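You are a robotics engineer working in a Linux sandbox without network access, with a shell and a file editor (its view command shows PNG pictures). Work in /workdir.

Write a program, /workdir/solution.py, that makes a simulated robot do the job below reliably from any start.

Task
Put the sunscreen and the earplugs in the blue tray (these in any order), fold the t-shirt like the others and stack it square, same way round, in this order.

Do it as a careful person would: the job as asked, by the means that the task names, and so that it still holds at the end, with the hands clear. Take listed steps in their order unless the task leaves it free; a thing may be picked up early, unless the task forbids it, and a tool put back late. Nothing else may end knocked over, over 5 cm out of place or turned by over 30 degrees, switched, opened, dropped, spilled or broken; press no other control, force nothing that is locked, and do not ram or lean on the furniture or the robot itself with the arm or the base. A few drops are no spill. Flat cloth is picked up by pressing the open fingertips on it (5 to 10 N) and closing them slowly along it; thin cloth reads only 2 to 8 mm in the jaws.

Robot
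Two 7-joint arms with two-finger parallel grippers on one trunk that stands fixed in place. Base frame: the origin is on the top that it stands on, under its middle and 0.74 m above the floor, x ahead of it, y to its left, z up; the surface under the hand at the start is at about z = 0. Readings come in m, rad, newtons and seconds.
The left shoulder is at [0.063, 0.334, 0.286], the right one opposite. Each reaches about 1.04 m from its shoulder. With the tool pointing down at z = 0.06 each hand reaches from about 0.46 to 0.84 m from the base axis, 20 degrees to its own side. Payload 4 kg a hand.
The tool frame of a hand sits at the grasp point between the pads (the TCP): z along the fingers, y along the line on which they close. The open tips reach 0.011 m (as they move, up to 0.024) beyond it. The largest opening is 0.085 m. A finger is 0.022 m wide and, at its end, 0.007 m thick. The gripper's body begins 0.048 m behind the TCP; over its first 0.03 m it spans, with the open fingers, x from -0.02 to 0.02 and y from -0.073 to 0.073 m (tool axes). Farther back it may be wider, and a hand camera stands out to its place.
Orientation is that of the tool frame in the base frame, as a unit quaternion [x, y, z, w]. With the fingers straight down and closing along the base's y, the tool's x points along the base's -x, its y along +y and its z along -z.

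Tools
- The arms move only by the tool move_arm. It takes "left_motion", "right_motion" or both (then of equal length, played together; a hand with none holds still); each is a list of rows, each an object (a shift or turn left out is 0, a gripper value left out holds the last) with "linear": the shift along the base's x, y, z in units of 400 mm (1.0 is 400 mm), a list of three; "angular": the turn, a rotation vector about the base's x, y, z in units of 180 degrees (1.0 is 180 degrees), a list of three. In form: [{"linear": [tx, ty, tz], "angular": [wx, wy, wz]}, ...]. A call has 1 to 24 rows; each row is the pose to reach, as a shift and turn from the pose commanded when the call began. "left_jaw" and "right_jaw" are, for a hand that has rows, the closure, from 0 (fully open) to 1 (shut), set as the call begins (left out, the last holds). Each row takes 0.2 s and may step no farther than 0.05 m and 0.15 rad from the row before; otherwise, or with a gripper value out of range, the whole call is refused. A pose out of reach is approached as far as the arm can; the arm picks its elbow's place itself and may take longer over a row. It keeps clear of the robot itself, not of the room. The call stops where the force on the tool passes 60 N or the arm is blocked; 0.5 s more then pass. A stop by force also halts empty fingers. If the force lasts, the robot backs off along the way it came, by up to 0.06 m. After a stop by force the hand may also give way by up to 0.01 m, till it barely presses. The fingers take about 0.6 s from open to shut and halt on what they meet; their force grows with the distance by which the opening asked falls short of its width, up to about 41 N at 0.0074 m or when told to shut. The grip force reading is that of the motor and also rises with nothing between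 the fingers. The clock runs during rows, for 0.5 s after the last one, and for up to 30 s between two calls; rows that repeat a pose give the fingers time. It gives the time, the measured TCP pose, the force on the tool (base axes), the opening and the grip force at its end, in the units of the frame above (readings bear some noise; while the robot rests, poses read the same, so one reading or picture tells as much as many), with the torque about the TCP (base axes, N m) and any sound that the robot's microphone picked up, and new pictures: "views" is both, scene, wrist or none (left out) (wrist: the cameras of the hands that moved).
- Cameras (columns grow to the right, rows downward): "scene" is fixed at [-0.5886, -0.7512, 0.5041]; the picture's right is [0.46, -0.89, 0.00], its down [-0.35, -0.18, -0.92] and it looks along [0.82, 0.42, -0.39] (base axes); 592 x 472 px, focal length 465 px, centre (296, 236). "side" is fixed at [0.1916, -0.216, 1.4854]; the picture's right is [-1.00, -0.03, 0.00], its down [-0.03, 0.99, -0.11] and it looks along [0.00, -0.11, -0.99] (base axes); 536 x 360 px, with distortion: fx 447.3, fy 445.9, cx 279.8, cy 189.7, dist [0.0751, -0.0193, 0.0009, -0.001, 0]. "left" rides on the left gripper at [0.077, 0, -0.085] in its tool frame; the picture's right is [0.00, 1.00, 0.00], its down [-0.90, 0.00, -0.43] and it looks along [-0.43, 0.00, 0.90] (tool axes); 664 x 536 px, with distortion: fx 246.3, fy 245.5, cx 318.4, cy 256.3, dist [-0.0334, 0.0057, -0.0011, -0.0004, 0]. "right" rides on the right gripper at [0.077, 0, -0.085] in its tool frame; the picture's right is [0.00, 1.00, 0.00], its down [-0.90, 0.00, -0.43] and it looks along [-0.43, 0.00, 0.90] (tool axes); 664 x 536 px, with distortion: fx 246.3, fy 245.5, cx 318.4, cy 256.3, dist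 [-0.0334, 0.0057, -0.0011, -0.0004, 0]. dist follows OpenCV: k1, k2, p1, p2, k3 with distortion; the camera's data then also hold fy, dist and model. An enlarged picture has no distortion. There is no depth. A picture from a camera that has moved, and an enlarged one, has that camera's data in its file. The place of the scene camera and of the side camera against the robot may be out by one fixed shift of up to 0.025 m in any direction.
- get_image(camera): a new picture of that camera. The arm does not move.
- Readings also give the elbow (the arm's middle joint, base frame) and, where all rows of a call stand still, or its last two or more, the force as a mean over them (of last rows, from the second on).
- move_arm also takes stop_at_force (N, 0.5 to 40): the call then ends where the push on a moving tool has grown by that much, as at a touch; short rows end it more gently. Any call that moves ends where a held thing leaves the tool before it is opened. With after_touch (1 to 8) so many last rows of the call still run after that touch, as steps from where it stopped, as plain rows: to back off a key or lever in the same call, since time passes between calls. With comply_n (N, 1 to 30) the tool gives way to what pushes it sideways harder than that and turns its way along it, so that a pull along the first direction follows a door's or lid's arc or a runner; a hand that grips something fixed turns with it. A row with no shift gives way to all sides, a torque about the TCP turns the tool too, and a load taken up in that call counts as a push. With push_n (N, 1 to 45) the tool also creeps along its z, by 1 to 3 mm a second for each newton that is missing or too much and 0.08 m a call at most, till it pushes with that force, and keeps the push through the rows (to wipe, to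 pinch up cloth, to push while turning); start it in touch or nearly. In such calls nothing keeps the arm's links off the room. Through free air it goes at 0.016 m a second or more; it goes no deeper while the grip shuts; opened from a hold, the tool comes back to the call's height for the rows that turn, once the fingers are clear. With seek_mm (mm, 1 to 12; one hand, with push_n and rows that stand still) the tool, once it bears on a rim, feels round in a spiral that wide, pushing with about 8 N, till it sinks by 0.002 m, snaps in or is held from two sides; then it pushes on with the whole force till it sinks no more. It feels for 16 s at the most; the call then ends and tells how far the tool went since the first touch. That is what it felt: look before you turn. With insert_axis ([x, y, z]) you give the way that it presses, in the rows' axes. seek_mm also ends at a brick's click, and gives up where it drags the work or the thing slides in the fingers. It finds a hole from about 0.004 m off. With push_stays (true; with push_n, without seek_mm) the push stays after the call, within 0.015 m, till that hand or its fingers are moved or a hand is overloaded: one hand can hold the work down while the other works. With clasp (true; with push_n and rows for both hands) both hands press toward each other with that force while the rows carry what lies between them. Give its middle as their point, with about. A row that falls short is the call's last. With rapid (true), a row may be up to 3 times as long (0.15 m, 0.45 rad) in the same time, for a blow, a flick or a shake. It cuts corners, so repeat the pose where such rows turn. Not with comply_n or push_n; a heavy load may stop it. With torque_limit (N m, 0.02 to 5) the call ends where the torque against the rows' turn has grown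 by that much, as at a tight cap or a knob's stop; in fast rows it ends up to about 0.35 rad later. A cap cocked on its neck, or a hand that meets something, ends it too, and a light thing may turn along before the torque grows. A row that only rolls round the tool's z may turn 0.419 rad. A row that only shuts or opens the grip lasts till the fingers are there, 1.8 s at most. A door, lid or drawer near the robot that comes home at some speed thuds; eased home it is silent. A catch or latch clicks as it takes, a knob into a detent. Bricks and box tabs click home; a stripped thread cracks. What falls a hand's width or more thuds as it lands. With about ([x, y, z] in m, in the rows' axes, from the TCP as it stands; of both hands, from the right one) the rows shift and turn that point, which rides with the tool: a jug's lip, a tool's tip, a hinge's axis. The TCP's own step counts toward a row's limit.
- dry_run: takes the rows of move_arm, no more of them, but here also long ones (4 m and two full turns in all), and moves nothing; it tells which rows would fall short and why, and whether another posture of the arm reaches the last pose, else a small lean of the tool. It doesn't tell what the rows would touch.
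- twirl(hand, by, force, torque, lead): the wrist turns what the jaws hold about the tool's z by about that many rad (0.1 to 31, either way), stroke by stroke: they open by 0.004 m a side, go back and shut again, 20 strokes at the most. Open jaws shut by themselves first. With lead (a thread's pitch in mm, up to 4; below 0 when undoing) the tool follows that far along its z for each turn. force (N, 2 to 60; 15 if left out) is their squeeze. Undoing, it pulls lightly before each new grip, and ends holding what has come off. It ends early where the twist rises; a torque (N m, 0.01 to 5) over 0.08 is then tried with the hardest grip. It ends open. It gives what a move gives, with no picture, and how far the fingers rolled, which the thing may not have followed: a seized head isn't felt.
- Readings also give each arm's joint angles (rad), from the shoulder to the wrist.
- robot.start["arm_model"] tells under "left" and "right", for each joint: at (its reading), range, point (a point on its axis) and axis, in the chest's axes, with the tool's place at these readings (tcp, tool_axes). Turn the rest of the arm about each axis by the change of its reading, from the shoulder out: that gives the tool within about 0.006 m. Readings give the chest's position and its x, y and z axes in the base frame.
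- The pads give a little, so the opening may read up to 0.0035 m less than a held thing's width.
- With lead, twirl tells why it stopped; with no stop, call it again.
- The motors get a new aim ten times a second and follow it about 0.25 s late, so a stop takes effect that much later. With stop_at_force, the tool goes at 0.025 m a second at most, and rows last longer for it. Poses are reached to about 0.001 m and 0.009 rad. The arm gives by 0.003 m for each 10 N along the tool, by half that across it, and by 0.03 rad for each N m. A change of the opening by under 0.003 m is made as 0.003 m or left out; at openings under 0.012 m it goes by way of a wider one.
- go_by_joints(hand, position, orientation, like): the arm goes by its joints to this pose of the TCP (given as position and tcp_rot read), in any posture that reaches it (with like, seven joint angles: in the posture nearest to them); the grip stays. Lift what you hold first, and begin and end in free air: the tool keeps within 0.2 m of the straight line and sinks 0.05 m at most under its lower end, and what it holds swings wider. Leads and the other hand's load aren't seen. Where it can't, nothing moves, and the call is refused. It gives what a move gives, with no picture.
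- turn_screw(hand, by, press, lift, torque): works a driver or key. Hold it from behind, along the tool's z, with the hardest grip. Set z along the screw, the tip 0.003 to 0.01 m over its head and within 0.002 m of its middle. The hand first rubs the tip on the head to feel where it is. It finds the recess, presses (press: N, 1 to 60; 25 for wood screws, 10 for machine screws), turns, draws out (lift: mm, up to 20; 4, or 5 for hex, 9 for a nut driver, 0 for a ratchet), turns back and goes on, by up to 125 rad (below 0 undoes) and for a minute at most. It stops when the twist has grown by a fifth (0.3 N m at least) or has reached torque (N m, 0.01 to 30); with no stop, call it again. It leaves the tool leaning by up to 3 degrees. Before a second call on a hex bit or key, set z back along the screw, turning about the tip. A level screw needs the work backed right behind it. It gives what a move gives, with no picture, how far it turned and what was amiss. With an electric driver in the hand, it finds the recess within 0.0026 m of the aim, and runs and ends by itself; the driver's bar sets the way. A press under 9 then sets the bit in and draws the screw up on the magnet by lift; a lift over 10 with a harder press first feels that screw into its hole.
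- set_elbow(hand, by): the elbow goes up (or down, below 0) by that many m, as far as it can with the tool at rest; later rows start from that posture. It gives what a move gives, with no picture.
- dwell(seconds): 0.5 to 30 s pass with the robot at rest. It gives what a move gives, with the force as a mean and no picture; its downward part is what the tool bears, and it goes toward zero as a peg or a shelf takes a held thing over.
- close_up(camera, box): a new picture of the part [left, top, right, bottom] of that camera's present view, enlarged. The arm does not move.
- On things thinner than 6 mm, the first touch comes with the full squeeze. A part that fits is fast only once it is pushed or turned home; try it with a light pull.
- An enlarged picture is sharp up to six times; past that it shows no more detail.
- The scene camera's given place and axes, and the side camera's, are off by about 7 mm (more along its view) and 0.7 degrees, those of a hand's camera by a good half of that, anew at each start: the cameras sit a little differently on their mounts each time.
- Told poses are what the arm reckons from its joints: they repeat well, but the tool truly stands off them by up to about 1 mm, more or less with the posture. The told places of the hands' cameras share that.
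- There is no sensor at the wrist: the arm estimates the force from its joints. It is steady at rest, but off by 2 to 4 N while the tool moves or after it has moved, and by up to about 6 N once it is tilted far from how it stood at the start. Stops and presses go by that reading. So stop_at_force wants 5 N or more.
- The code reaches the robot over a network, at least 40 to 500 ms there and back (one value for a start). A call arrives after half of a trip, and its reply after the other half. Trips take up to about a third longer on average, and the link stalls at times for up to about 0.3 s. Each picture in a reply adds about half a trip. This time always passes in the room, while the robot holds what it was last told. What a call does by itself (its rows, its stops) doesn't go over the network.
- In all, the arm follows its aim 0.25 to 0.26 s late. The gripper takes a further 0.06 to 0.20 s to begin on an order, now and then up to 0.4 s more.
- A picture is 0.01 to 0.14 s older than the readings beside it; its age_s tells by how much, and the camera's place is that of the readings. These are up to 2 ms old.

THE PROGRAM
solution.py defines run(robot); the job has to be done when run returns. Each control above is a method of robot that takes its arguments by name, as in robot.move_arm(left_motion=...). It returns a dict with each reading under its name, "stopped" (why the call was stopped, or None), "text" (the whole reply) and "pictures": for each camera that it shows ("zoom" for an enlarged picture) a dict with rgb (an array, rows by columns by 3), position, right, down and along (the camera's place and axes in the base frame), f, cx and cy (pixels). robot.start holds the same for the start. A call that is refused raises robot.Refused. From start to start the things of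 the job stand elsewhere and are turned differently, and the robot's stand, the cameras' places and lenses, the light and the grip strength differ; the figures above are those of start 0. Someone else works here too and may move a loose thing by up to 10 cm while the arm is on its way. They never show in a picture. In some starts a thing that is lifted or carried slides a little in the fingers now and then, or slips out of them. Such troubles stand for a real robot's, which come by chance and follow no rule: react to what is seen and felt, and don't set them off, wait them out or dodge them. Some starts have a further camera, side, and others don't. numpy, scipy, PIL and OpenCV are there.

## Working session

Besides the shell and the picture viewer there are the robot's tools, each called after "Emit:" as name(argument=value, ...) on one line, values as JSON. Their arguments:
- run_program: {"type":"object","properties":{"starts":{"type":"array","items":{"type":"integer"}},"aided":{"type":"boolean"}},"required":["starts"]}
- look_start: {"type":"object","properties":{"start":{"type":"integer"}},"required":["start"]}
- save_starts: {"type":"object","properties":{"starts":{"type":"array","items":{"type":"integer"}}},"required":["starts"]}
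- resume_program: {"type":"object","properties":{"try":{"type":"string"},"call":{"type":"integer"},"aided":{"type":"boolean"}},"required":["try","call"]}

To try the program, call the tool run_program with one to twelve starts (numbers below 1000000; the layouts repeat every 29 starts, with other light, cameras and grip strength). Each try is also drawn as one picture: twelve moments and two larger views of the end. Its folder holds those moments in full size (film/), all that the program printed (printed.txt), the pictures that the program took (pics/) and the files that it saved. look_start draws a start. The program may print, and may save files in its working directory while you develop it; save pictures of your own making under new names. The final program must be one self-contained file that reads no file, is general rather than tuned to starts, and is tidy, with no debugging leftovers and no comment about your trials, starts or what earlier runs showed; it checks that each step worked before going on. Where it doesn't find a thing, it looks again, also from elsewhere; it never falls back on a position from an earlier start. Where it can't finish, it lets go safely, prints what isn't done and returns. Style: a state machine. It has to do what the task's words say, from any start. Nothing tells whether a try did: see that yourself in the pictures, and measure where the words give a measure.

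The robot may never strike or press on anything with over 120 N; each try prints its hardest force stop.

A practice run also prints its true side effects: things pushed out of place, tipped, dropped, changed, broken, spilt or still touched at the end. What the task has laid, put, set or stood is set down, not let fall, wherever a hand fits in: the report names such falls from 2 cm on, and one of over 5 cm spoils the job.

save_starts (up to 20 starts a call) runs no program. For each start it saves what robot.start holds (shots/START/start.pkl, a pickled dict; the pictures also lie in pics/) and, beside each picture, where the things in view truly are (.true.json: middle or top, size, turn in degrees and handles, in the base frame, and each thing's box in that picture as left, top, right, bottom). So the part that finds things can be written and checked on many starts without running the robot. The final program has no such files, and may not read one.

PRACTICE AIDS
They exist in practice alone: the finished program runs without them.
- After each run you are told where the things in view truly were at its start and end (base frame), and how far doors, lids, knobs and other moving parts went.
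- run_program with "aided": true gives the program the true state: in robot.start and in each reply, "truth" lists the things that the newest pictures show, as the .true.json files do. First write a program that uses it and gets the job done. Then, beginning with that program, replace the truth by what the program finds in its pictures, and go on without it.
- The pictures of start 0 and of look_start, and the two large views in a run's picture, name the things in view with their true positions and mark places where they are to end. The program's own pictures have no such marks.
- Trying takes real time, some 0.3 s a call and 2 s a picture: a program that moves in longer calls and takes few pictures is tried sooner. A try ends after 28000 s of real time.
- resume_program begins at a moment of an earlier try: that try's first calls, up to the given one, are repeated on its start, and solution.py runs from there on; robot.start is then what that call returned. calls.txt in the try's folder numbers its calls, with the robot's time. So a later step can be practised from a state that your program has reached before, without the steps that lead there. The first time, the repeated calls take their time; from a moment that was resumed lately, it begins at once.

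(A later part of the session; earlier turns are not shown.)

```bash
cd /workdir/dev && wc -l src/*.py && cat src/d_job.py
```

```text
  249 src/a_base.py
  419 src/b_see.py
  102 src/c_plan.py
  452 src/d_job.py
   58 src/t_items.py
 1280 total


# ---------------------------------------------------------------- the job

# Places to look from, for the left hand and the right one: x, y, z, yaw.
TOUR = [((0.45, 0.62, 0.42, 180), (0.45, -0.58, 0.42, 180)),
        ((0.45, 0.22, 0.42, 180), (0.45, -0.18, 0.42, 180)),
        ((0.27, 0.15, 0.32, 125), (0.27, -0.15, 0.32, 235)),
        ((0.36, 0.40, 0.38, 230), (0.27, -0.58, 0.34, 150))]
SECOND_TOUR = [((0.30, 0.68, 0.36, 215), (0.25, -0.80, 0.36, 130)),
               ((0.55, 0.45, 0.38, 180), (0.55, -0.62, 0.38, 180)),
               ((0.55, 0.10, 0.38, 160), (0.45, -0.35, 0.30, 180)),
               ((0.25, 0.04, 0.30, 165), (0.33, -0.45, 0.30, 205))]
PARKED = {'left': (vec(0.40, 0.66, 0.35), down(200)), 'right': (vec(0.25, -0.78, 0.35), down(130))}
LOOK = 0.42
TRAY_SPOTS = {'sunscreen': (-0.055, -0.02), 'earplugs': (0.055, 0.0)}

# The shirt's right fold line: how far from the hem's corner, how far from the middle, how long between the hands.
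FOLD_FROM_HEM_CORNER, FOLD_FROM_MIDDLE, FOLD_LINE = 0.106, 0.133, 0.636
# Laying the hanging shirt in a zigzag: how far the hands are short of where they let go, and their height.
ZIGZAG_OUT = ((0.043, 0.518), (0.043, 0.518), (0.043, 0.498), (0.163, 0.388), (0.288, 0.303))
ZIGZAG_BACK = ((0.206, 0.241), (0.091, 0.126), (0.0, 0.033))
# The cross fold: how far from the collar, how far apart the hands take it, and how much they stretch it.
CROSS_FOLD, SPAN, STRETCH = 0.381, 0.175, 0.014
# Pinches that are tilted inward by this many degrees keep the hanging sides from unrolling.
CURL = 18
# The largest y of the pile at which both hands reach over it.
BOTH_HANDS_REACH = 0.51
NEAT = 0.025
DEV = dict(items=1)  #D


class Job:
    """A state machine: each state is a method that returns the next one."""

    def __init__(self, robot):
        self.rig = Rig(robot)
        self.tries = Counter()
        self.holding = set()
        self.items = dict.fromkeys(TRAY_SPOTS)
        self.mounts = self.tray = self.cloth = self.pile = self.pile_home = self.pattern = self.strip = None
        self.shirt_step = self.fold_sides
        self.flaw = 'the t-shirt is not folded and stacked'

    def count(self, step, most):
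        self.tries[step] += 1
        if self.tries[step] > most:
            raise Hopeless('%s did not work in %d tries' % (step, most))

    # ------------------------------------------------------------ looking

    def settle(self, stage):
        """Bring the hands to a stage with the elbows up and the wrists unwound."""
        waiting = list(stage)
        for hand in waiting * 2:
            if hand in waiting and self.rig.swing(hand, stage[hand]):
                waiting.remove(hand)
        for hand in waiting:
            self.rig.go({hand: stage[hand]})

    def view(self, hand):
        return View(hand, self.rig.picture(hand), self.mounts[hand] if self.mounts else np.zeros(6))

    def look(self, settle=False, **places):
        """Pictures from straight above these places."""
        stage = {hand: reach(hand, level(place, LOOK) - X * 0.03, 180) for hand, place in places.items()}
        if settle:
            self.settle(stage)
        self.rig.go(stage, opening=dict.fromkeys(stage, FULL_OPENING))
        return [self.view(hand) for hand in stage]

    def tour(self, stops):
        stages = [{hand: reach(hand, vec(*s[:3]), s[3]) for hand, s in zip(HANDS, pair)} for pair in stops]
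        self.settle(stages[0])
        views = []
        for stage in stages:
            self.rig.go(stage, opening=dict.fromkeys(HANDS, FULL_OPENING))
            views += [self.view(hand) for hand in HANDS]
        return views

    def unstowed(self):
        return [name for name, item in self.items.items()
                if item is None or self.tray is None or self.tray.room(item.centre) < item.kind.radius - 0.005]

    def survey(self):
        """Find everything on the table and choose the next step."""
        views = []
        for stops in (TOUR, SECOND_TOUR):
            views += self.tour(stops)
            self.mounts = self.mounts or calibrate(views)
            self.tray, self.pile = find_tray(views), self.pile or find_pile(views)
            sunscreen = find_item(SUNSCREEN, views)
            self.items = {'sunscreen': sunscreen, 'earplugs': find_item(EARPLUGS, views, sunscreen)}
            missing = [name for name, thing in dict(self.items, tray=self.tray, pile=self.pile).items() if thing is None]
            if not missing:
                self.cloth = loose_cloth(views, self.pile)[::20]
                note(self.tray, self.pile, self.items)  #D
                variants(self, globals())  #D
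                if not DEV['items']: return self.shirt_step  #D
                return self.stow if self.unstowed() else self.shirt_step
        raise Trouble('not found: ' + ', '.join(missing))

    # ------------------------------------------------------------ the things for the tray

    def hover_to_stow(self, item):
        """Bring a hand over the item; gives the hand, its approach, its carry and its way into the tray."""
        rig, wish = self.rig, self.tray.point(*TRAY_SPOTS[item.kind.name])
        others = [other.capsule() for other in self.items.values() if other is not item]
        for hand in ('right', 'left'):
            self.settle({OTHER[hand]: PARKED[OTHER[hand]]})
            obstacles = TRUNK + COLUMNS + others + rig.links(OTHER[hand])
            for _, grip, joints in grasps(hand, item, obstacles + self.tray.rim())[:10]:
                spots = places(hand, item, grip[-1], self.tray, wish, obstacles)
                descent = [{hand: pose} for pose in grip[1:]]
                if not (spots and rig.swing(hand, grip[0], joints) and rig.can_reach(*descent)):
                    continue
                for _, turn, place, _ in spots[:30:3]:
                    for carry in carries(hand, item, grip[-1], place[-1], turn, obstacles, self.tray, self.cloth)[:2]:
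                        if rig.can_reach(*descent, *carry, {hand: place[-1]}, {hand: place[1]}):
                            return hand, grip, carry, place
        raise Trouble('no way to bring the %s to the tray' % item.kind.name)

    def still_there(self, hand, item):
        views = [self.view(hand)]
        found = refined(rated(replace(item), views), views)
        note('still', round(found.score, 2), found.centre - item.centre)  #D
        return found.score > 0.4 and norm(found.centre - item.centre) < 0.012

    def stow(self):
        rig, name = self.rig, self.unstowed()[0]
        self.count('stowing the ' + name, 6)
        item = self.items[name]
        hand, (hover, short, grip), carry, (above, beside, place) = self.hover_to_stow(item)
        arrived = (rig.move({hand: short}) and self.still_there(hand, item)
                   and rig.move({hand: ((short[0] + grip[0]) / 2, grip[1])}, stop_at_force=10) and self.still_there(hand, item)
                   and rig.move({hand: grip}, stop_at_force=10) and self.still_there(hand, item))
        if arrived:
            rig.stay([hand], opening={hand: 0.0})
        if not arrived or abs(rig.opening(hand) - 2 * item.kind.radius) > 0.012:
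            print('missed', name, arrived, rig.opening(hand))  #D
            rig.stay([hand], opening={hand: FULL_OPENING})
            rig.move({hand: short}, {hand: hover}, step=0.03)
            return self.survey
        self.holding = {hand}
        rig.go(*carry, step=0.04)
        rig.go({hand: (place[0] + Z * 0.025, place[1])}, step=0.025)
        self.set_down(hand, place[0][2] - 0.008)
        rig.move({hand: beside}, {hand: above}, step=0.03)
        return self.survey

    def set_down(self, hand, lowest):
        """Lower what the hand holds till it rests, and loosen the fingers."""
        rig = self.rig
        point, rot = rig.aim[hand]
        for force in (6, 10):
            rig.move({hand: (level(point, lowest), rot)}, stop_at_force=force)
            if rig.pose(hand)[0][2] < lowest + 0.016:
                break
        rig.stay([hand], opening={hand: rig.opening(hand) + 0.018})
        self.holding.discard(hand)

    # ------------------------------------------------------------ folding

    def pinch(self, hand, point, hold, opening, force):
        """Press the open fingertips on the cloth at the point and close them, till they have a good hold."""
        rig = self.rig
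        for more in (0, 1, 2):
            rig.go({hand: reach(hand, point + Z * 0.1, *hold)}, opening={hand: opening + 0.006 * more})
            rig.go({hand: reach(hand, point + Z * 0.031, *hold)})
            push = force + 1.5 * more + float(np.clip(rig.push(hand), 0, 5))
            for _ in range(4):
                height = rig.pose(hand)[0][2]
                rig.stay([hand], 4, push_n=push)
                if height - rig.pose(hand)[0][2] < 0.0008:
                    break
            self.holding.add(hand)
            rig.stay([hand], push_n=push, opening={hand: 0.0})
            print('pinch', hand, round(push, 1), round(rig.opening(hand) * 1000, 1))  #D
            if rig.opening(hand) > 0.0028:
                return
            rig.stay([hand], opening={hand: opening})
        raise Trouble('the fingers caught no cloth')

    def carry_cloth(self, *stages, **options):
        self.rig.go(*stages, shortfalls=10, **options)
        if min(self.rig.opening(hand) for hand in self.holding) < 0.001:
            raise Trouble('the cloth slipped out of the fingers')

    def let_go(self):
        print('held', [round(self.rig.opening(hand) * 1000, 1) for hand in HANDS])  #D
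        self.rig.stay(HANDS, opening=dict.fromkeys(HANDS, 0.053))
        self.holding.clear()
        self.rig.go(self.rig.shifted(HANDS, Z * 0.1), step=0.04, shortfalls=3)

    def spread_shirt(self):
        middle, views = self.cloth[:, 1].mean() if len(self.cloth) else 0.0, []
        for x, left, right in ((0.33, 0.2, -0.12), (0.53, 0.15, -0.2), (0.42, 0.28, -0.05), (0.42, 0.05, -0.28)):
            views += self.look(not views, left=vec(x, middle + left), right=vec(x, middle + right))
            shirt = find_shirt(views, self.pile) if len(views) > 2 else None
            if shirt:
                return shirt
        raise Hopeless('the t-shirt does not lie spread out')

    def fold_sides(self):
        """Lift the shirt by its right fold line and lay it in a zigzag, so that both sides end up under it."""
        self.count('folding the sides', 3)
        rig, shirt = self.rig, self.spread_shirt()
        hem = shirt.inside_edge(shirt.corner + FOLD_FROM_HEM_CORNER * shirt.across, shirt.hemward, 0.027)
        shoulder = shirt.inside_edge(shirt.collar - FOLD_FROM_MIDDLE * shirt.across, -shirt.hemward, 0.026)
        note('hem', hem, 'shoulder', shoulder)  #D
        way = 1 if hem[1] > -0.28 else -1
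        hem_hand, shoulder_hand = HANDS[::way]
        yaw = azimuth(shirt.hemward) + 180
        holds = {hem_hand: level_pinch(hem_hand, hem, yaw, 0.6),
                 shoulder_hand: level_pinch(shoulder_hand, shoulder, yaw + 10, 0.6)}
        note(holds)  #D

        self.settle({hem_hand: PARKED[hem_hand]})
        rig.go({shoulder_hand: reach(shoulder_hand, shoulder + Z * 0.2, *holds[shoulder_hand])})
        self.pinch(shoulder_hand, shoulder, holds[shoulder_hand], 0.052, 6)
        if way < 0:
            shoulder = shoulder + vec(0.02, 0.06, 0)
            holds[shoulder_hand] = holds[shoulder_hand][0], 20 * heading(-130)
            self.carry_cloth({shoulder_hand: reach(shoulder_hand, shoulder + Z * 0.07, *holds[shoulder_hand])}, step=0.03)
        rig.go({hem_hand: reach(hem_hand, hem + Z * 0.24, *holds[hem_hand])})
        self.pinch(hem_hand, hem, holds[hem_hand], 0.052, 5)

        if way > 0:
            release = vec(0.605, self.tray.centre[1] + self.tray.width / 2 + 0.365, 0)
        else:
            release = vec(0.32, min(p[1] for p, _, _ in self.pile.rim()) - 0.375, 0)
        direction = azimuth(hem - shoulder)

        def line(middle, length, turned, lean=0.0):
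            turn = (90 * way - direction) * turned
            ends = {hem_hand: 1, shoulder_hand: -1}
            return {hand: reach(hand, middle + ends[hand] * heading(direction + turn) * length / 2,
                                holds[hand][0] + turn, holds[hand][1] * (1 - turned) + lean * X) for hand in HANDS}

        def zigzag(points):
            return [line(release + vec(-way * short, 0, z), FOLD_LINE, 1, np.interp(z, (0.3, 0.5), (0, 25)))
                    for short, z in points]

        start, gap, hang = (hem + shoulder) / 2, norm(hem - shoulder), release - X * way * ZIGZAG_OUT[0][0]
        self.carry_cloth(line(start + Z * 0.12, gap + 0.03, 0), line((start + hang) / 2 + Z * 0.35, gap + 0.08, 0.3),
                         line(0.2 * start + 0.8 * hang + Z * 0.52, 0.56, 0.62, 15), line(hang + Z * 0.54, 0.62, 1, 25))
        self.carry_cloth(*zigzag(ZIGZAG_OUT), step=0.03)
        self.carry_cloth(*zigzag(ZIGZAG_BACK), step=0.025)
        self.let_go()
        self.strip = Strip(release - way * vec(0.135, 0.35, 0), way * Y, 0.69, 0.27)
        self.shirt_step = self.check_strip
        return self.check_strip

    def measure_strip(self, settle):
        middle, views = self.strip.collar + self.strip.hemward * 0.35, []
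        for shift in (0 * X, -0.08 * X, 0.05 * X):
            views += self.look(settle, left=middle + shift + Y * 0.2, right=middle + shift - Y * 0.2)
            strip = find_strip(views, self.pile, self.strip.hemward)
            if strip:
                return strip
        raise Hopeless('the t-shirt does not lie in a strip')

    def check_strip(self):
        self.strip = self.measure_strip(False)
        print('strip', np.round([self.strip.length, self.strip.width], 3))  #D
        if not (0.62 < self.strip.length < 0.76 and 0.22 < self.strip.width < 0.34):
            raise Hopeless('the sides of the t-shirt are not folded in')
        self.shirt_step = self.fetch_pile
        return self.fetch_pile

    # ------------------------------------------------------------ stacking

    def over_pile(self):
        """The height of the cloth on the pile, and a picture from straight above it."""
        views = [view for across in (-0.1, 0.1, 0.0) for view in self.look(left=self.pile.point(0, across))]
        return cloth_level(views, GRID[::3, ::3][self.pile.room(GRID[::3, ::3]) > 0.02]), views[-1]

    def locate_pile(self):
        for shift in (0.0, 0.1, -0.1):
            guess = replace(self.pile, centre=self.pile.point(0, shift))
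            found = track(self.look(left=guess.centre)[0], self.pattern, guess)
            if found:
                note('located', np.round(found.centre - self.pile.centre, 3), round(found.yaw - self.pile.yaw, 1))  #D
                return found
        raise Trouble('the pile is not where it should be')

    def pile_astray(self):
        return self.pile_home is not None and norm(self.pile.centre - self.pile_home.centre) > 0.03

    def push_pile(self, centre, yaw):
        """Slide the pile there with the left hand's two open fingers against its side."""
        rig, pile = self.rig, self.pile
        shift, turn = level(centre - pile.centre), wrap(yaw - pile.yaw)
        along, across = about_z(-pile.yaw - turn / 2).apply(shift)[:2]
        side = -np.sign(across)
        contact = side * pile.width / 2 * np.clip(along / across, -0.6, 0.6)

        def stage(k, back, z):
            moved = replace(pile, centre=pile.centre + shift * k, yaw=pile.yaw + turn * k)
            at = moved.point(contact, side * (pile.width / 2 + 0.0065 + back), z)
            return {'left': reach('left', at, moved.yaw + 180 + 90 * side, -side * 22 * heading(moved.yaw + 90))}

        rig.go(stage(0, 0.06, 0.25), stage(0, 0.04, 0.06), opening={'left': FULL_OPENING})
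        rig.go(stage(0, 0.03, 0.0215), stop_at_force=15)
        rig.go(*[stage(k, 0, 0.0215) for k in (0, 0.5, 1)], step=0.012)
        self.pile = replace(pile, centre=centre, yaw=yaw)
        rig.go(stage(1, 0.035, 0.025), stage(1, 0.07, 0.2))

    def fetch_pile(self):
        """Measure the pile, and slide it nearer if the right hand can't reach it."""
        self.count('reaching the pile', 6)
        if self.pile_home is None:
            top, view = self.over_pile()
            self.pile = self.pile_home = folded_at([view], self.pile, top) or self.pile
            self.pattern = pattern_on(view, self.pile, 0.012)
            note('pile', self.pile)  #D
        else:
            self.pile = self.locate_pile()
        if self.pile.centre[1] < BOTH_HANDS_REACH + 0.025:
            return self.stack
        self.push_pile(vec(np.clip(self.pile.centre[0], 0.40, 0.43), BOTH_HANDS_REACH, 0), 0.0)
        return self.fetch_pile

    def stack(self):
        """Lift the strip by its middle, so that it hangs double, and lay it on the pile collar first."""
        self.count('stacking', 3)
        rig, pile, strip = self.rig, self.pile, self.measure_strip(True)
        # Sliding the pile may rumple the hem, so the earlier measure is the better one unless the strip has moved.
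        if norm(strip.collar - self.strip.collar) < 0.02 and strip.hemward @ self.strip.hemward > 0.998:
            strip = self.strip
        middle = strip.collar + strip.hemward * CROSS_FOLD
        far, near = HANDS[::-1] if strip.hemward[1] > 0 else HANDS
        outward = SIDE[far] * np.cross(Z, strip.hemward)
        yaw, turn = azimuth(outward) + 180, wrap(pile.yaw - azimuth(strip.hemward))
        points = {far: middle + outward * SPAN / 2, near: middle - outward * SPAN / 2}
        holds = {far: level_pinch(far, points[far], yaw, 2.0), near: (yaw, 0 * outward)}
        note('middle', middle, yaw, holds[far], turn)  #D

        def line(centre, turned):
            stage = {}
            for hand, side in ((far, 1), (near, -1)):
                (first_yaw, first_lean), way = holds[hand], side * about_z(turn * turned).apply(outward)
                point = centre + way * (SPAN + STRETCH) / 2
                now = max(first_yaw + (yaw + turn - first_yaw) * turned, azimuth(point - SHOULDER[hand]) + 25)
                inward = np.interp(turned, (0, 1), (12, CURL - side * first_lean @ outward))
                stage[hand] = reach(hand, point, now, -inward * way)
            return stage

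        self.settle({near: PARKED[near]})
        rig.go({far: reach(far, points[far] + Z * 0.2, *holds[far])})
        self.pinch(far, points[far], holds[far], 0.06, 8)
        self.carry_cloth({far: reach(far, points[far] + Z * 0.04, holds[far][0], -12 * outward)}, turn=0.1)
        rig.go({near: line(middle + Z * 0.24 - outward * 0.07, 0)[near]})
        self.pinch(near, points[near], holds[near], 0.06, 8)

        # The farther the right hand reaches, the more it leans, which throws the cloth to the left.
        aside = np.interp(pile.centre[1], (0.35, BOTH_HANDS_REACH), (0, -0.006))
        end, ahead = pile.point(pile.length / 2 - 0.012, aside, pile.top), heading(pile.yaw)
        start, high = end - ahead * (CROSS_FOLD - 0.003), pile.top + 0.425
        self.carry_cloth(line(middle + Z * 0.15, 0), line(middle + Z * high, 0), step=0.04)
        self.carry_cloth(*[line(level(middle + (start - middle) * k, high), turned)
                           for k, turned in ((0.3, 0.4), (0.65, 0.8), (1, 1))], step=0.03, turn=0.1)
        self.carry_cloth(line(start + Z * 0.40, 1), line(start + Z * 0.385, 1),
                         *[line(end - ahead * short + Z * z, 1) for short, z in ((0.19, 0.2), (0.06, 0.08), (0, 0.041))],
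                         step=0.03)
        self.shirt_step = self.check_stack
        self.let_go()
        rig.move({**rig.shifted(['left'], vec(-0.05, 0.1, 0.1)), **rig.shifted(['right'], vec(-0.08, -0.15, 0.1))})
        return self.check_stack

    def check_stack(self):
        """Compare the new top of the pile with the old one."""
        pile = self.pile
        self.settle({'right': reach('right', vec(0.45, -0.35, LOOK), 180), 'left': reach('left', level(pile.centre, LOOK), 180)})
        top, view = self.over_pile()
        shirt, outline = track(view, self.pattern, replace(pile, top=top)), folded_at([view], pile, (top + pile.top) / 2)
        keep(self, view, top)  #D
        print('stack', shirt and (np.round(pile.local(shirt.centre), 3), round(shirt.yaw - pile.yaw, 1)), outline and np.round([*pile.local(outline.centre), outline.length, outline.width, top], 3))  #D
        if top < pile.top + 0.01 or shirt is None or outline is None:
            self.flaw = 'the t-shirt does not lie on the pile like the others'
        elif (max(*np.abs(pile.local(shirt.centre)), outline.length - pile.length, outline.width - pile.width) > NEAT
              or abs(shirt.yaw - pile.yaw) > 7):
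            self.flaw = 'the t-shirt is not square with the pile'
        else:
            self.flaw = None
        self.pile = replace(pile, top=top)
        self.pattern = pattern_on(view, self.pile, 0.012)
        self.shirt_step = self.return_pile
        return self.return_pile

    def return_pile(self):
        self.count('putting the pile back', 6)
        self.pile = self.locate_pile()
        if self.pile_astray():
            self.push_pile(self.pile_home.centre, self.pile_home.yaw)
            return self.return_pile
        self.shirt_step = None
        if self.tries['putting the pile back'] > 1: keep(self, None, 0.06)  #D
        return None if not DEV['items'] else self.survey  #D
        return self.survey

    # ------------------------------------------------------------ when something goes wrong

    def free_hands(self):
        """Set down whatever is held and raise the hands."""
        rig = self.rig
        rig.take(rig.reply, HANDS)
        for hand in sorted(self.holding):
            if rig.opening(hand) > 0.001:
                self.set_down(hand, 0.03 if rig.opening(hand) > 0.02 else 0.06)
        self.holding.clear()
        rig.stay(HANDS, opening={hand: max(rig.opening(hand), 0.05) for hand in HANDS})
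        for hand in HANDS:
            point, rot = rig.aim[hand]
            back = point - 0.06 * rot.apply(Z)
            if point[2] < HOVER:
                rig.move({hand: (back, rot)}, {hand: (level(back, max(back[2], HOVER)), rot)}, step=0.03)

    def recover(self, why):
        print('Trouble: %s.' % why)
        note('TROUBLE', why)  #D
        self.tries['recovering'] += 1
        try:
            self.free_hands()
        except self.rig.robot.Refused as refusal:
            print('Trouble: %s.' % refusal)
        if self.tries['recovering'] > 8:
            return None
        if not isinstance(why, Hopeless):
            return self.survey
        if self.pile_astray() and self.shirt_step != self.return_pile:
            self.shirt_step = self.return_pile
            return self.survey
        return None

    def report(self):
        undone = ['%s not in the tray' % name for name in self.unstowed()]
        undone += [self.flaw] if self.flaw else []
        undone += ['the pile is not back in its place'] if self.pile_astray() else []
        print('Not done: %s.' % '; '.join(undone) if undone else 'Done.')


def run(robot):
    job = Job(robot)
    state = job.survey
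    while state:
        note('STATE', state.__name__)  #D
        try:
            state = state()
        except (Trouble, robot.Refused) as why:
            state = job.recover(why)
    job.report()
```

```bash
cd /workdir/dev && cat src/a_base.py
```

```text
"""Stow the sunscreen and the earplugs in the tray, fold the t-shirt and stack it on its pile."""
import itertools
import re
from collections import Counter
from dataclasses import dataclass, replace

import cv2
import numpy as np
from scipy.optimize import least_squares
from scipy.spatial.transform import Rotation as Rot

HANDS = ('left', 'right')
SIDE = {'left': 1, 'right': -1}
OTHER = {'left': 'right', 'right': 'left'}
X, Y, Z = np.eye(3)


class Trouble(Exception):
    """A step did not work out."""


class Hopeless(Trouble):
    """Trying again won't help."""


# ---------------------------------------------------------------- geometry

def vec(*values):
    return np.array(values, float)


def norm(v):
    return float(np.linalg.norm(v))


def unit(v):
    return v / max(norm(v), 1e-9)


def heading(degrees):
    """Level unit vector at this azimuth."""
    a = np.radians(degrees)
    return vec(np.cos(a), np.sin(a), 0)


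def azimuth(v):
    return float(np.degrees(np.arctan2(v[1], v[0])))


def wrap(degrees):
    return (degrees + 180) % 360 - 180


def level(p, z=0.0):
    return vec(p[0], p[1], z)


def about_z(degrees):
    return Rot.from_euler('z', degrees, degrees=True)


def down(yaw, lean=(0, 0, 0)):
    """Fingers down, camera at azimuth yaw + 180; lean is a level vector (degrees) that the tips point to."""
    return Rot.from_rotvec(np.cross(lean, Z), degrees=True) * about_z(yaw) * Rot.from_quat([0, 1, 0, 0])


def clearance(balls, capsules):
    """Least gap between balls (x, y, z, radius) and capsules (end, end, radius)."""
    a, b, radius = (np.array(part, float) for part in zip(*capsules))
    offset, axis = balls[:, None, :3] - a, b - a
    t = np.clip((offset * axis).sum(2) / np.maximum((axis * axis).sum(1), 1e-9), 0, 1)
    return float((np.linalg.norm(offset - t[..., None] * axis, axis=2) - radius - balls[:, 3:]).min())


# ---------------------------------------------------------------- the robot's build

SHOULDER = {hand: vec(0.06, 0.33 * SIDE[hand], 0.286) for hand in HANDS}
UPPER_ARM, FOREARM, WRIST = 0.4208, 0.3143, 0.3095
JOINT_LIMITS = vec(3.054, 2.199, 3.054, 2.53, 3.054, 2.042, 3.054)
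FULL_OPENING = 0.0853
TRUNK = [(vec(0, 0, 0), vec(0, 0, 0.04), 0.055), (vec(-0.09, 0, 0.088), vec(0.05, 0, 0.088), 0.036),
         (vec(0, 0, 0.09), vec(-0.24, 0.03, 1.05), 0.03)]
COLUMNS = [(level(s), s, 0.05) for s in SHOULDER.values()] + [(s, s, 0.075) for s in SHOULDER.values()]


def hand_balls(position, rot, opening=FULL_OPENING):
    """The gripper, its camera and the last link, as balls."""
    balls = [(0.086, 0, -0.103, 0.032)] + [(0, 0, -z, 0.043) for z in np.linspace(0.10, WRIST, 6)]
    for s in (1, -1):
        y = s * (opening / 2 + 0.001)
        balls += [(0, y, 0.006, 0.011), (0, y + s * 0.003, -0.015, 0.014), (0, y + s * 0.012, -0.045, 0.02),
                  (0, s * 0.03 + y / 2, -0.08, 0.024), (0.055, s * 0.025, -0.155, 0.025)]
    balls = np.array(balls)
    return np.c_[rot.apply(balls[:, :3]) + position, balls[:, 3]]


def zyz(matrix):
    return vec(np.arctan2(matrix[1, 2], matrix[0, 2]), np.arccos(np.clip(matrix[2, 2], -1, 1)),
               np.arctan2(matrix[2, 1], -matrix[2, 0]))


def posture(hand, position, rot, swivel=0.0, flip=False):
    """Joint angles and arm balls for a pose, the elbow swung outward by swivel; None if out of reach."""
    shoulder, wrist = SHOULDER[hand], position - WRIST * rot.apply(Z)
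    span = norm(wrist - shoulder)
    if not 0.26 < span < 0.715:
        return None
    along = (wrist - shoulder) / span
    up = Rot.from_rotvec(-SIDE[hand] * swivel * along, degrees=True).apply(unit(Z - along * along[2]))
    foot = (span ** 2 + UPPER_ARM ** 2 - FOREARM ** 2) / (2 * span)
    elbow = shoulder + foot * along + np.sqrt(UPPER_ARM ** 2 - foot ** 2) * up
    upper, fore = unit(elbow - shoulder), unit(wrist - elbow)
    hinge = unit(np.cross(upper, fore))
    first = zyz(np.c_[np.cross(hinge, upper), hinge, upper])
    last = zyz(np.c_[np.cross(hinge, fore), hinge, fore].T @ (rot * about_z(180)).as_matrix())
    if abs(first[2]) > np.pi / 2:
        first = first * (1, -1, 1) + (np.pi, 0, np.pi)
    if flip:
        last = last * (1, -1, 1) + (np.pi, 0, np.pi)
    s = SIDE[hand]
    joints = np.r_[first, np.arccos(upper @ fore), last] * (-s, 1, s, 1, s, 1, s)
    links = np.r_[np.linspace(shoulder, elbow, 7)[3:], np.linspace(elbow, wrist, 6)[1:]]
    return (joints + np.pi) % (2 * np.pi) - np.pi, np.c_[links, np.full(len(links), 0.05)]


def pivoted(position, rot):
    """The pose of a hand that stood upright at the position and has tilted about its fingertips."""
    return position - 0.02 * (rot.apply(Z) + Z), rot


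def reach(hand, position, yaw, lean=(0, 0, 0)):
    """The pose asked for, leaning further outward or inward only as far as the arm demands."""
    outward = unit(level(position - SHOULDER[hand]))
    for extra in sorted(range(-40, 80), key=abs):
        pose = pivoted(position, down(yaw, lean + extra * outward))
        found = posture(hand, *pose)
        if found and abs(found[0][5]) < 1.93:
            return pose
    return pivoted(position, down(yaw, lean))


# ---------------------------------------------------------------- moving

class Rig:
    """The two arms. A stage is a dict: hand -> (position, rotation)."""

    def __init__(self, robot):
        self.robot, self.aim = robot, {}
        self.take(robot.start, HANDS)

    def take(self, reply, hands=()):
        """Keep a reply; the hands named aim anew at where they stand."""
        self.reply = reply
        for hand in hands:
            self.aim[hand] = self.pose(hand)
        trace(self)  #D

    def pose(self, hand):
        return vec(*self.reply[hand + '_position']), Rot.from_quat(self.reply[hand + '_tcp_rot'])

    def opening(self, hand):
        return self.reply[hand + '_opening']

    def push(self, hand):
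        """The force that seems to push the hand back along its fingers."""
        return -float(vec(*self.reply[hand + '_contact_force']) @ self.pose(hand)[1].apply(Z))

    def links(self, hand):
        """The arm as it stands, as capsules."""
        position, rot = self.pose(hand)
        chain = [SHOULDER[hand], vec(*self.reply[hand + '_elbow']), position - WRIST * rot.apply(Z), position]
        return [(a, b, r) for a, b, r in zip(chain, chain[1:], (0.055, 0.05, 0.09))]

    def motions(self, stages):
        return {hand + '_motion': [{'linear': ((s[hand][0] - self.aim[hand][0]) / 0.4).tolist(),
                                    'angular': ((s[hand][1] * self.aim[hand][1].inv()).as_rotvec() / np.pi).tolist()}
                                   for s in stages] for hand in stages[0]}

    def split(self, stages, step, turn):
        """Rows of at most this step and turn that pass through the stages."""
        rows, last = [], self.aim
        for stage in stages:
            legs = {h: (stage[h][0] - last[h][0], (stage[h][1] * last[h][1].inv()).as_rotvec()) for h in stage}
            count = max(1, *(int(np.ceil(max(norm(d) / step, norm(w) / turn) - 1e-3)) for d, w in legs.values()))
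            rows += [{h: (last[h][0] + d * k, Rot.from_rotvec(w * k) * last[h][1]) for h, (d, w) in legs.items()}
                     for k in np.arange(1, count + 1) / count]
            last = stage
        return rows

    def play(self, rows, opening=None, **options):
        """One call; true if it ran to its end."""
        jaws = {hand + '_jaw': float(np.clip(1 - width / FULL_OPENING, 0, 1)) for hand, width in (opening or {}).items()}
        self.take(self.robot.move_arm(**self.motions(rows), **jaws, **options))
        done = not self.reply['stopped'] and 'out of reach' not in self.reply['text']
        for hand, pose in rows[-1].items():
            astray = norm(self.pose(hand)[0] - pose[0]) > 0.012
            self.aim[hand] = pose if done and not astray and 'push_n' not in options else self.pose(hand)
        return done

    def move(self, *stages, step=0.048, turn=0.145, opening=None, shortfalls=0, **options):
        """Go through the stages on straight lines, passing over so many rows out of reach; true if it got there."""
        while stages:
            rows = self.split(stages, step, turn)
            count = len(rows) if len(rows) <= 24 else min(24, (len(rows) + 1) // 2)
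            if not self.play(rows[:count], opening, **options):
                short = re.search(r'out of reach.*?row (\d+)', self.reply['text'])
                if self.reply['stopped'] or not (short and shortfalls):
                    return False
                count, shortfalls = int(short.group(1)) + 1, shortfalls - 1
            stages, opening = rows[count:], None
        return True

    def go(self, *stages, **options):
        if not self.move(*stages, **options):
            raise Trouble('a move ended early: %s' % (self.reply['stopped'] or 'out of reach'))

    def stay(self, hands, rows=1, **options):
        return self.play([{hand: self.aim[hand] for hand in hands}] * rows, **options)

    def shifted(self, hands, by):
        return {hand: (self.aim[hand][0] + by, self.aim[hand][1]) for hand in hands}

    def can_reach(self, *stages):
        try:
            text = self.robot.dry_run(**self.motions(stages))['text']
        except self.robot.Refused:
            return False
        note('dry', text[:300])  #D
        return 'every row is in reach' in text

    def swing(self, hand, pose, joints=None):
        """Go by the joints, into a known posture; true if the arm got there."""
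        if joints is None:
            joints = posture(hand, *pose)[0]
        try:
            reply = self.robot.go_by_joints(hand=hand, position=pose[0].tolist(),
                                            orientation=pose[1].as_quat().tolist(), like=joints.tolist())
        except self.robot.Refused as why:  #D
            note('refused', why); return False  #D
        except self.robot.Refused:
            return False
        self.take(reply, [hand])
        note('like', np.round(joints, 2), 'got', reply[hand + '_joint angles'])  #D
        return not reply['stopped'] and norm(self.pose(hand)[0] - pose[0]) < 0.01

    def picture(self, hand):
        reply = self.robot.get_image(camera=hand)
        saw(reply)  #D
        return reply['pictures'][hand]
```

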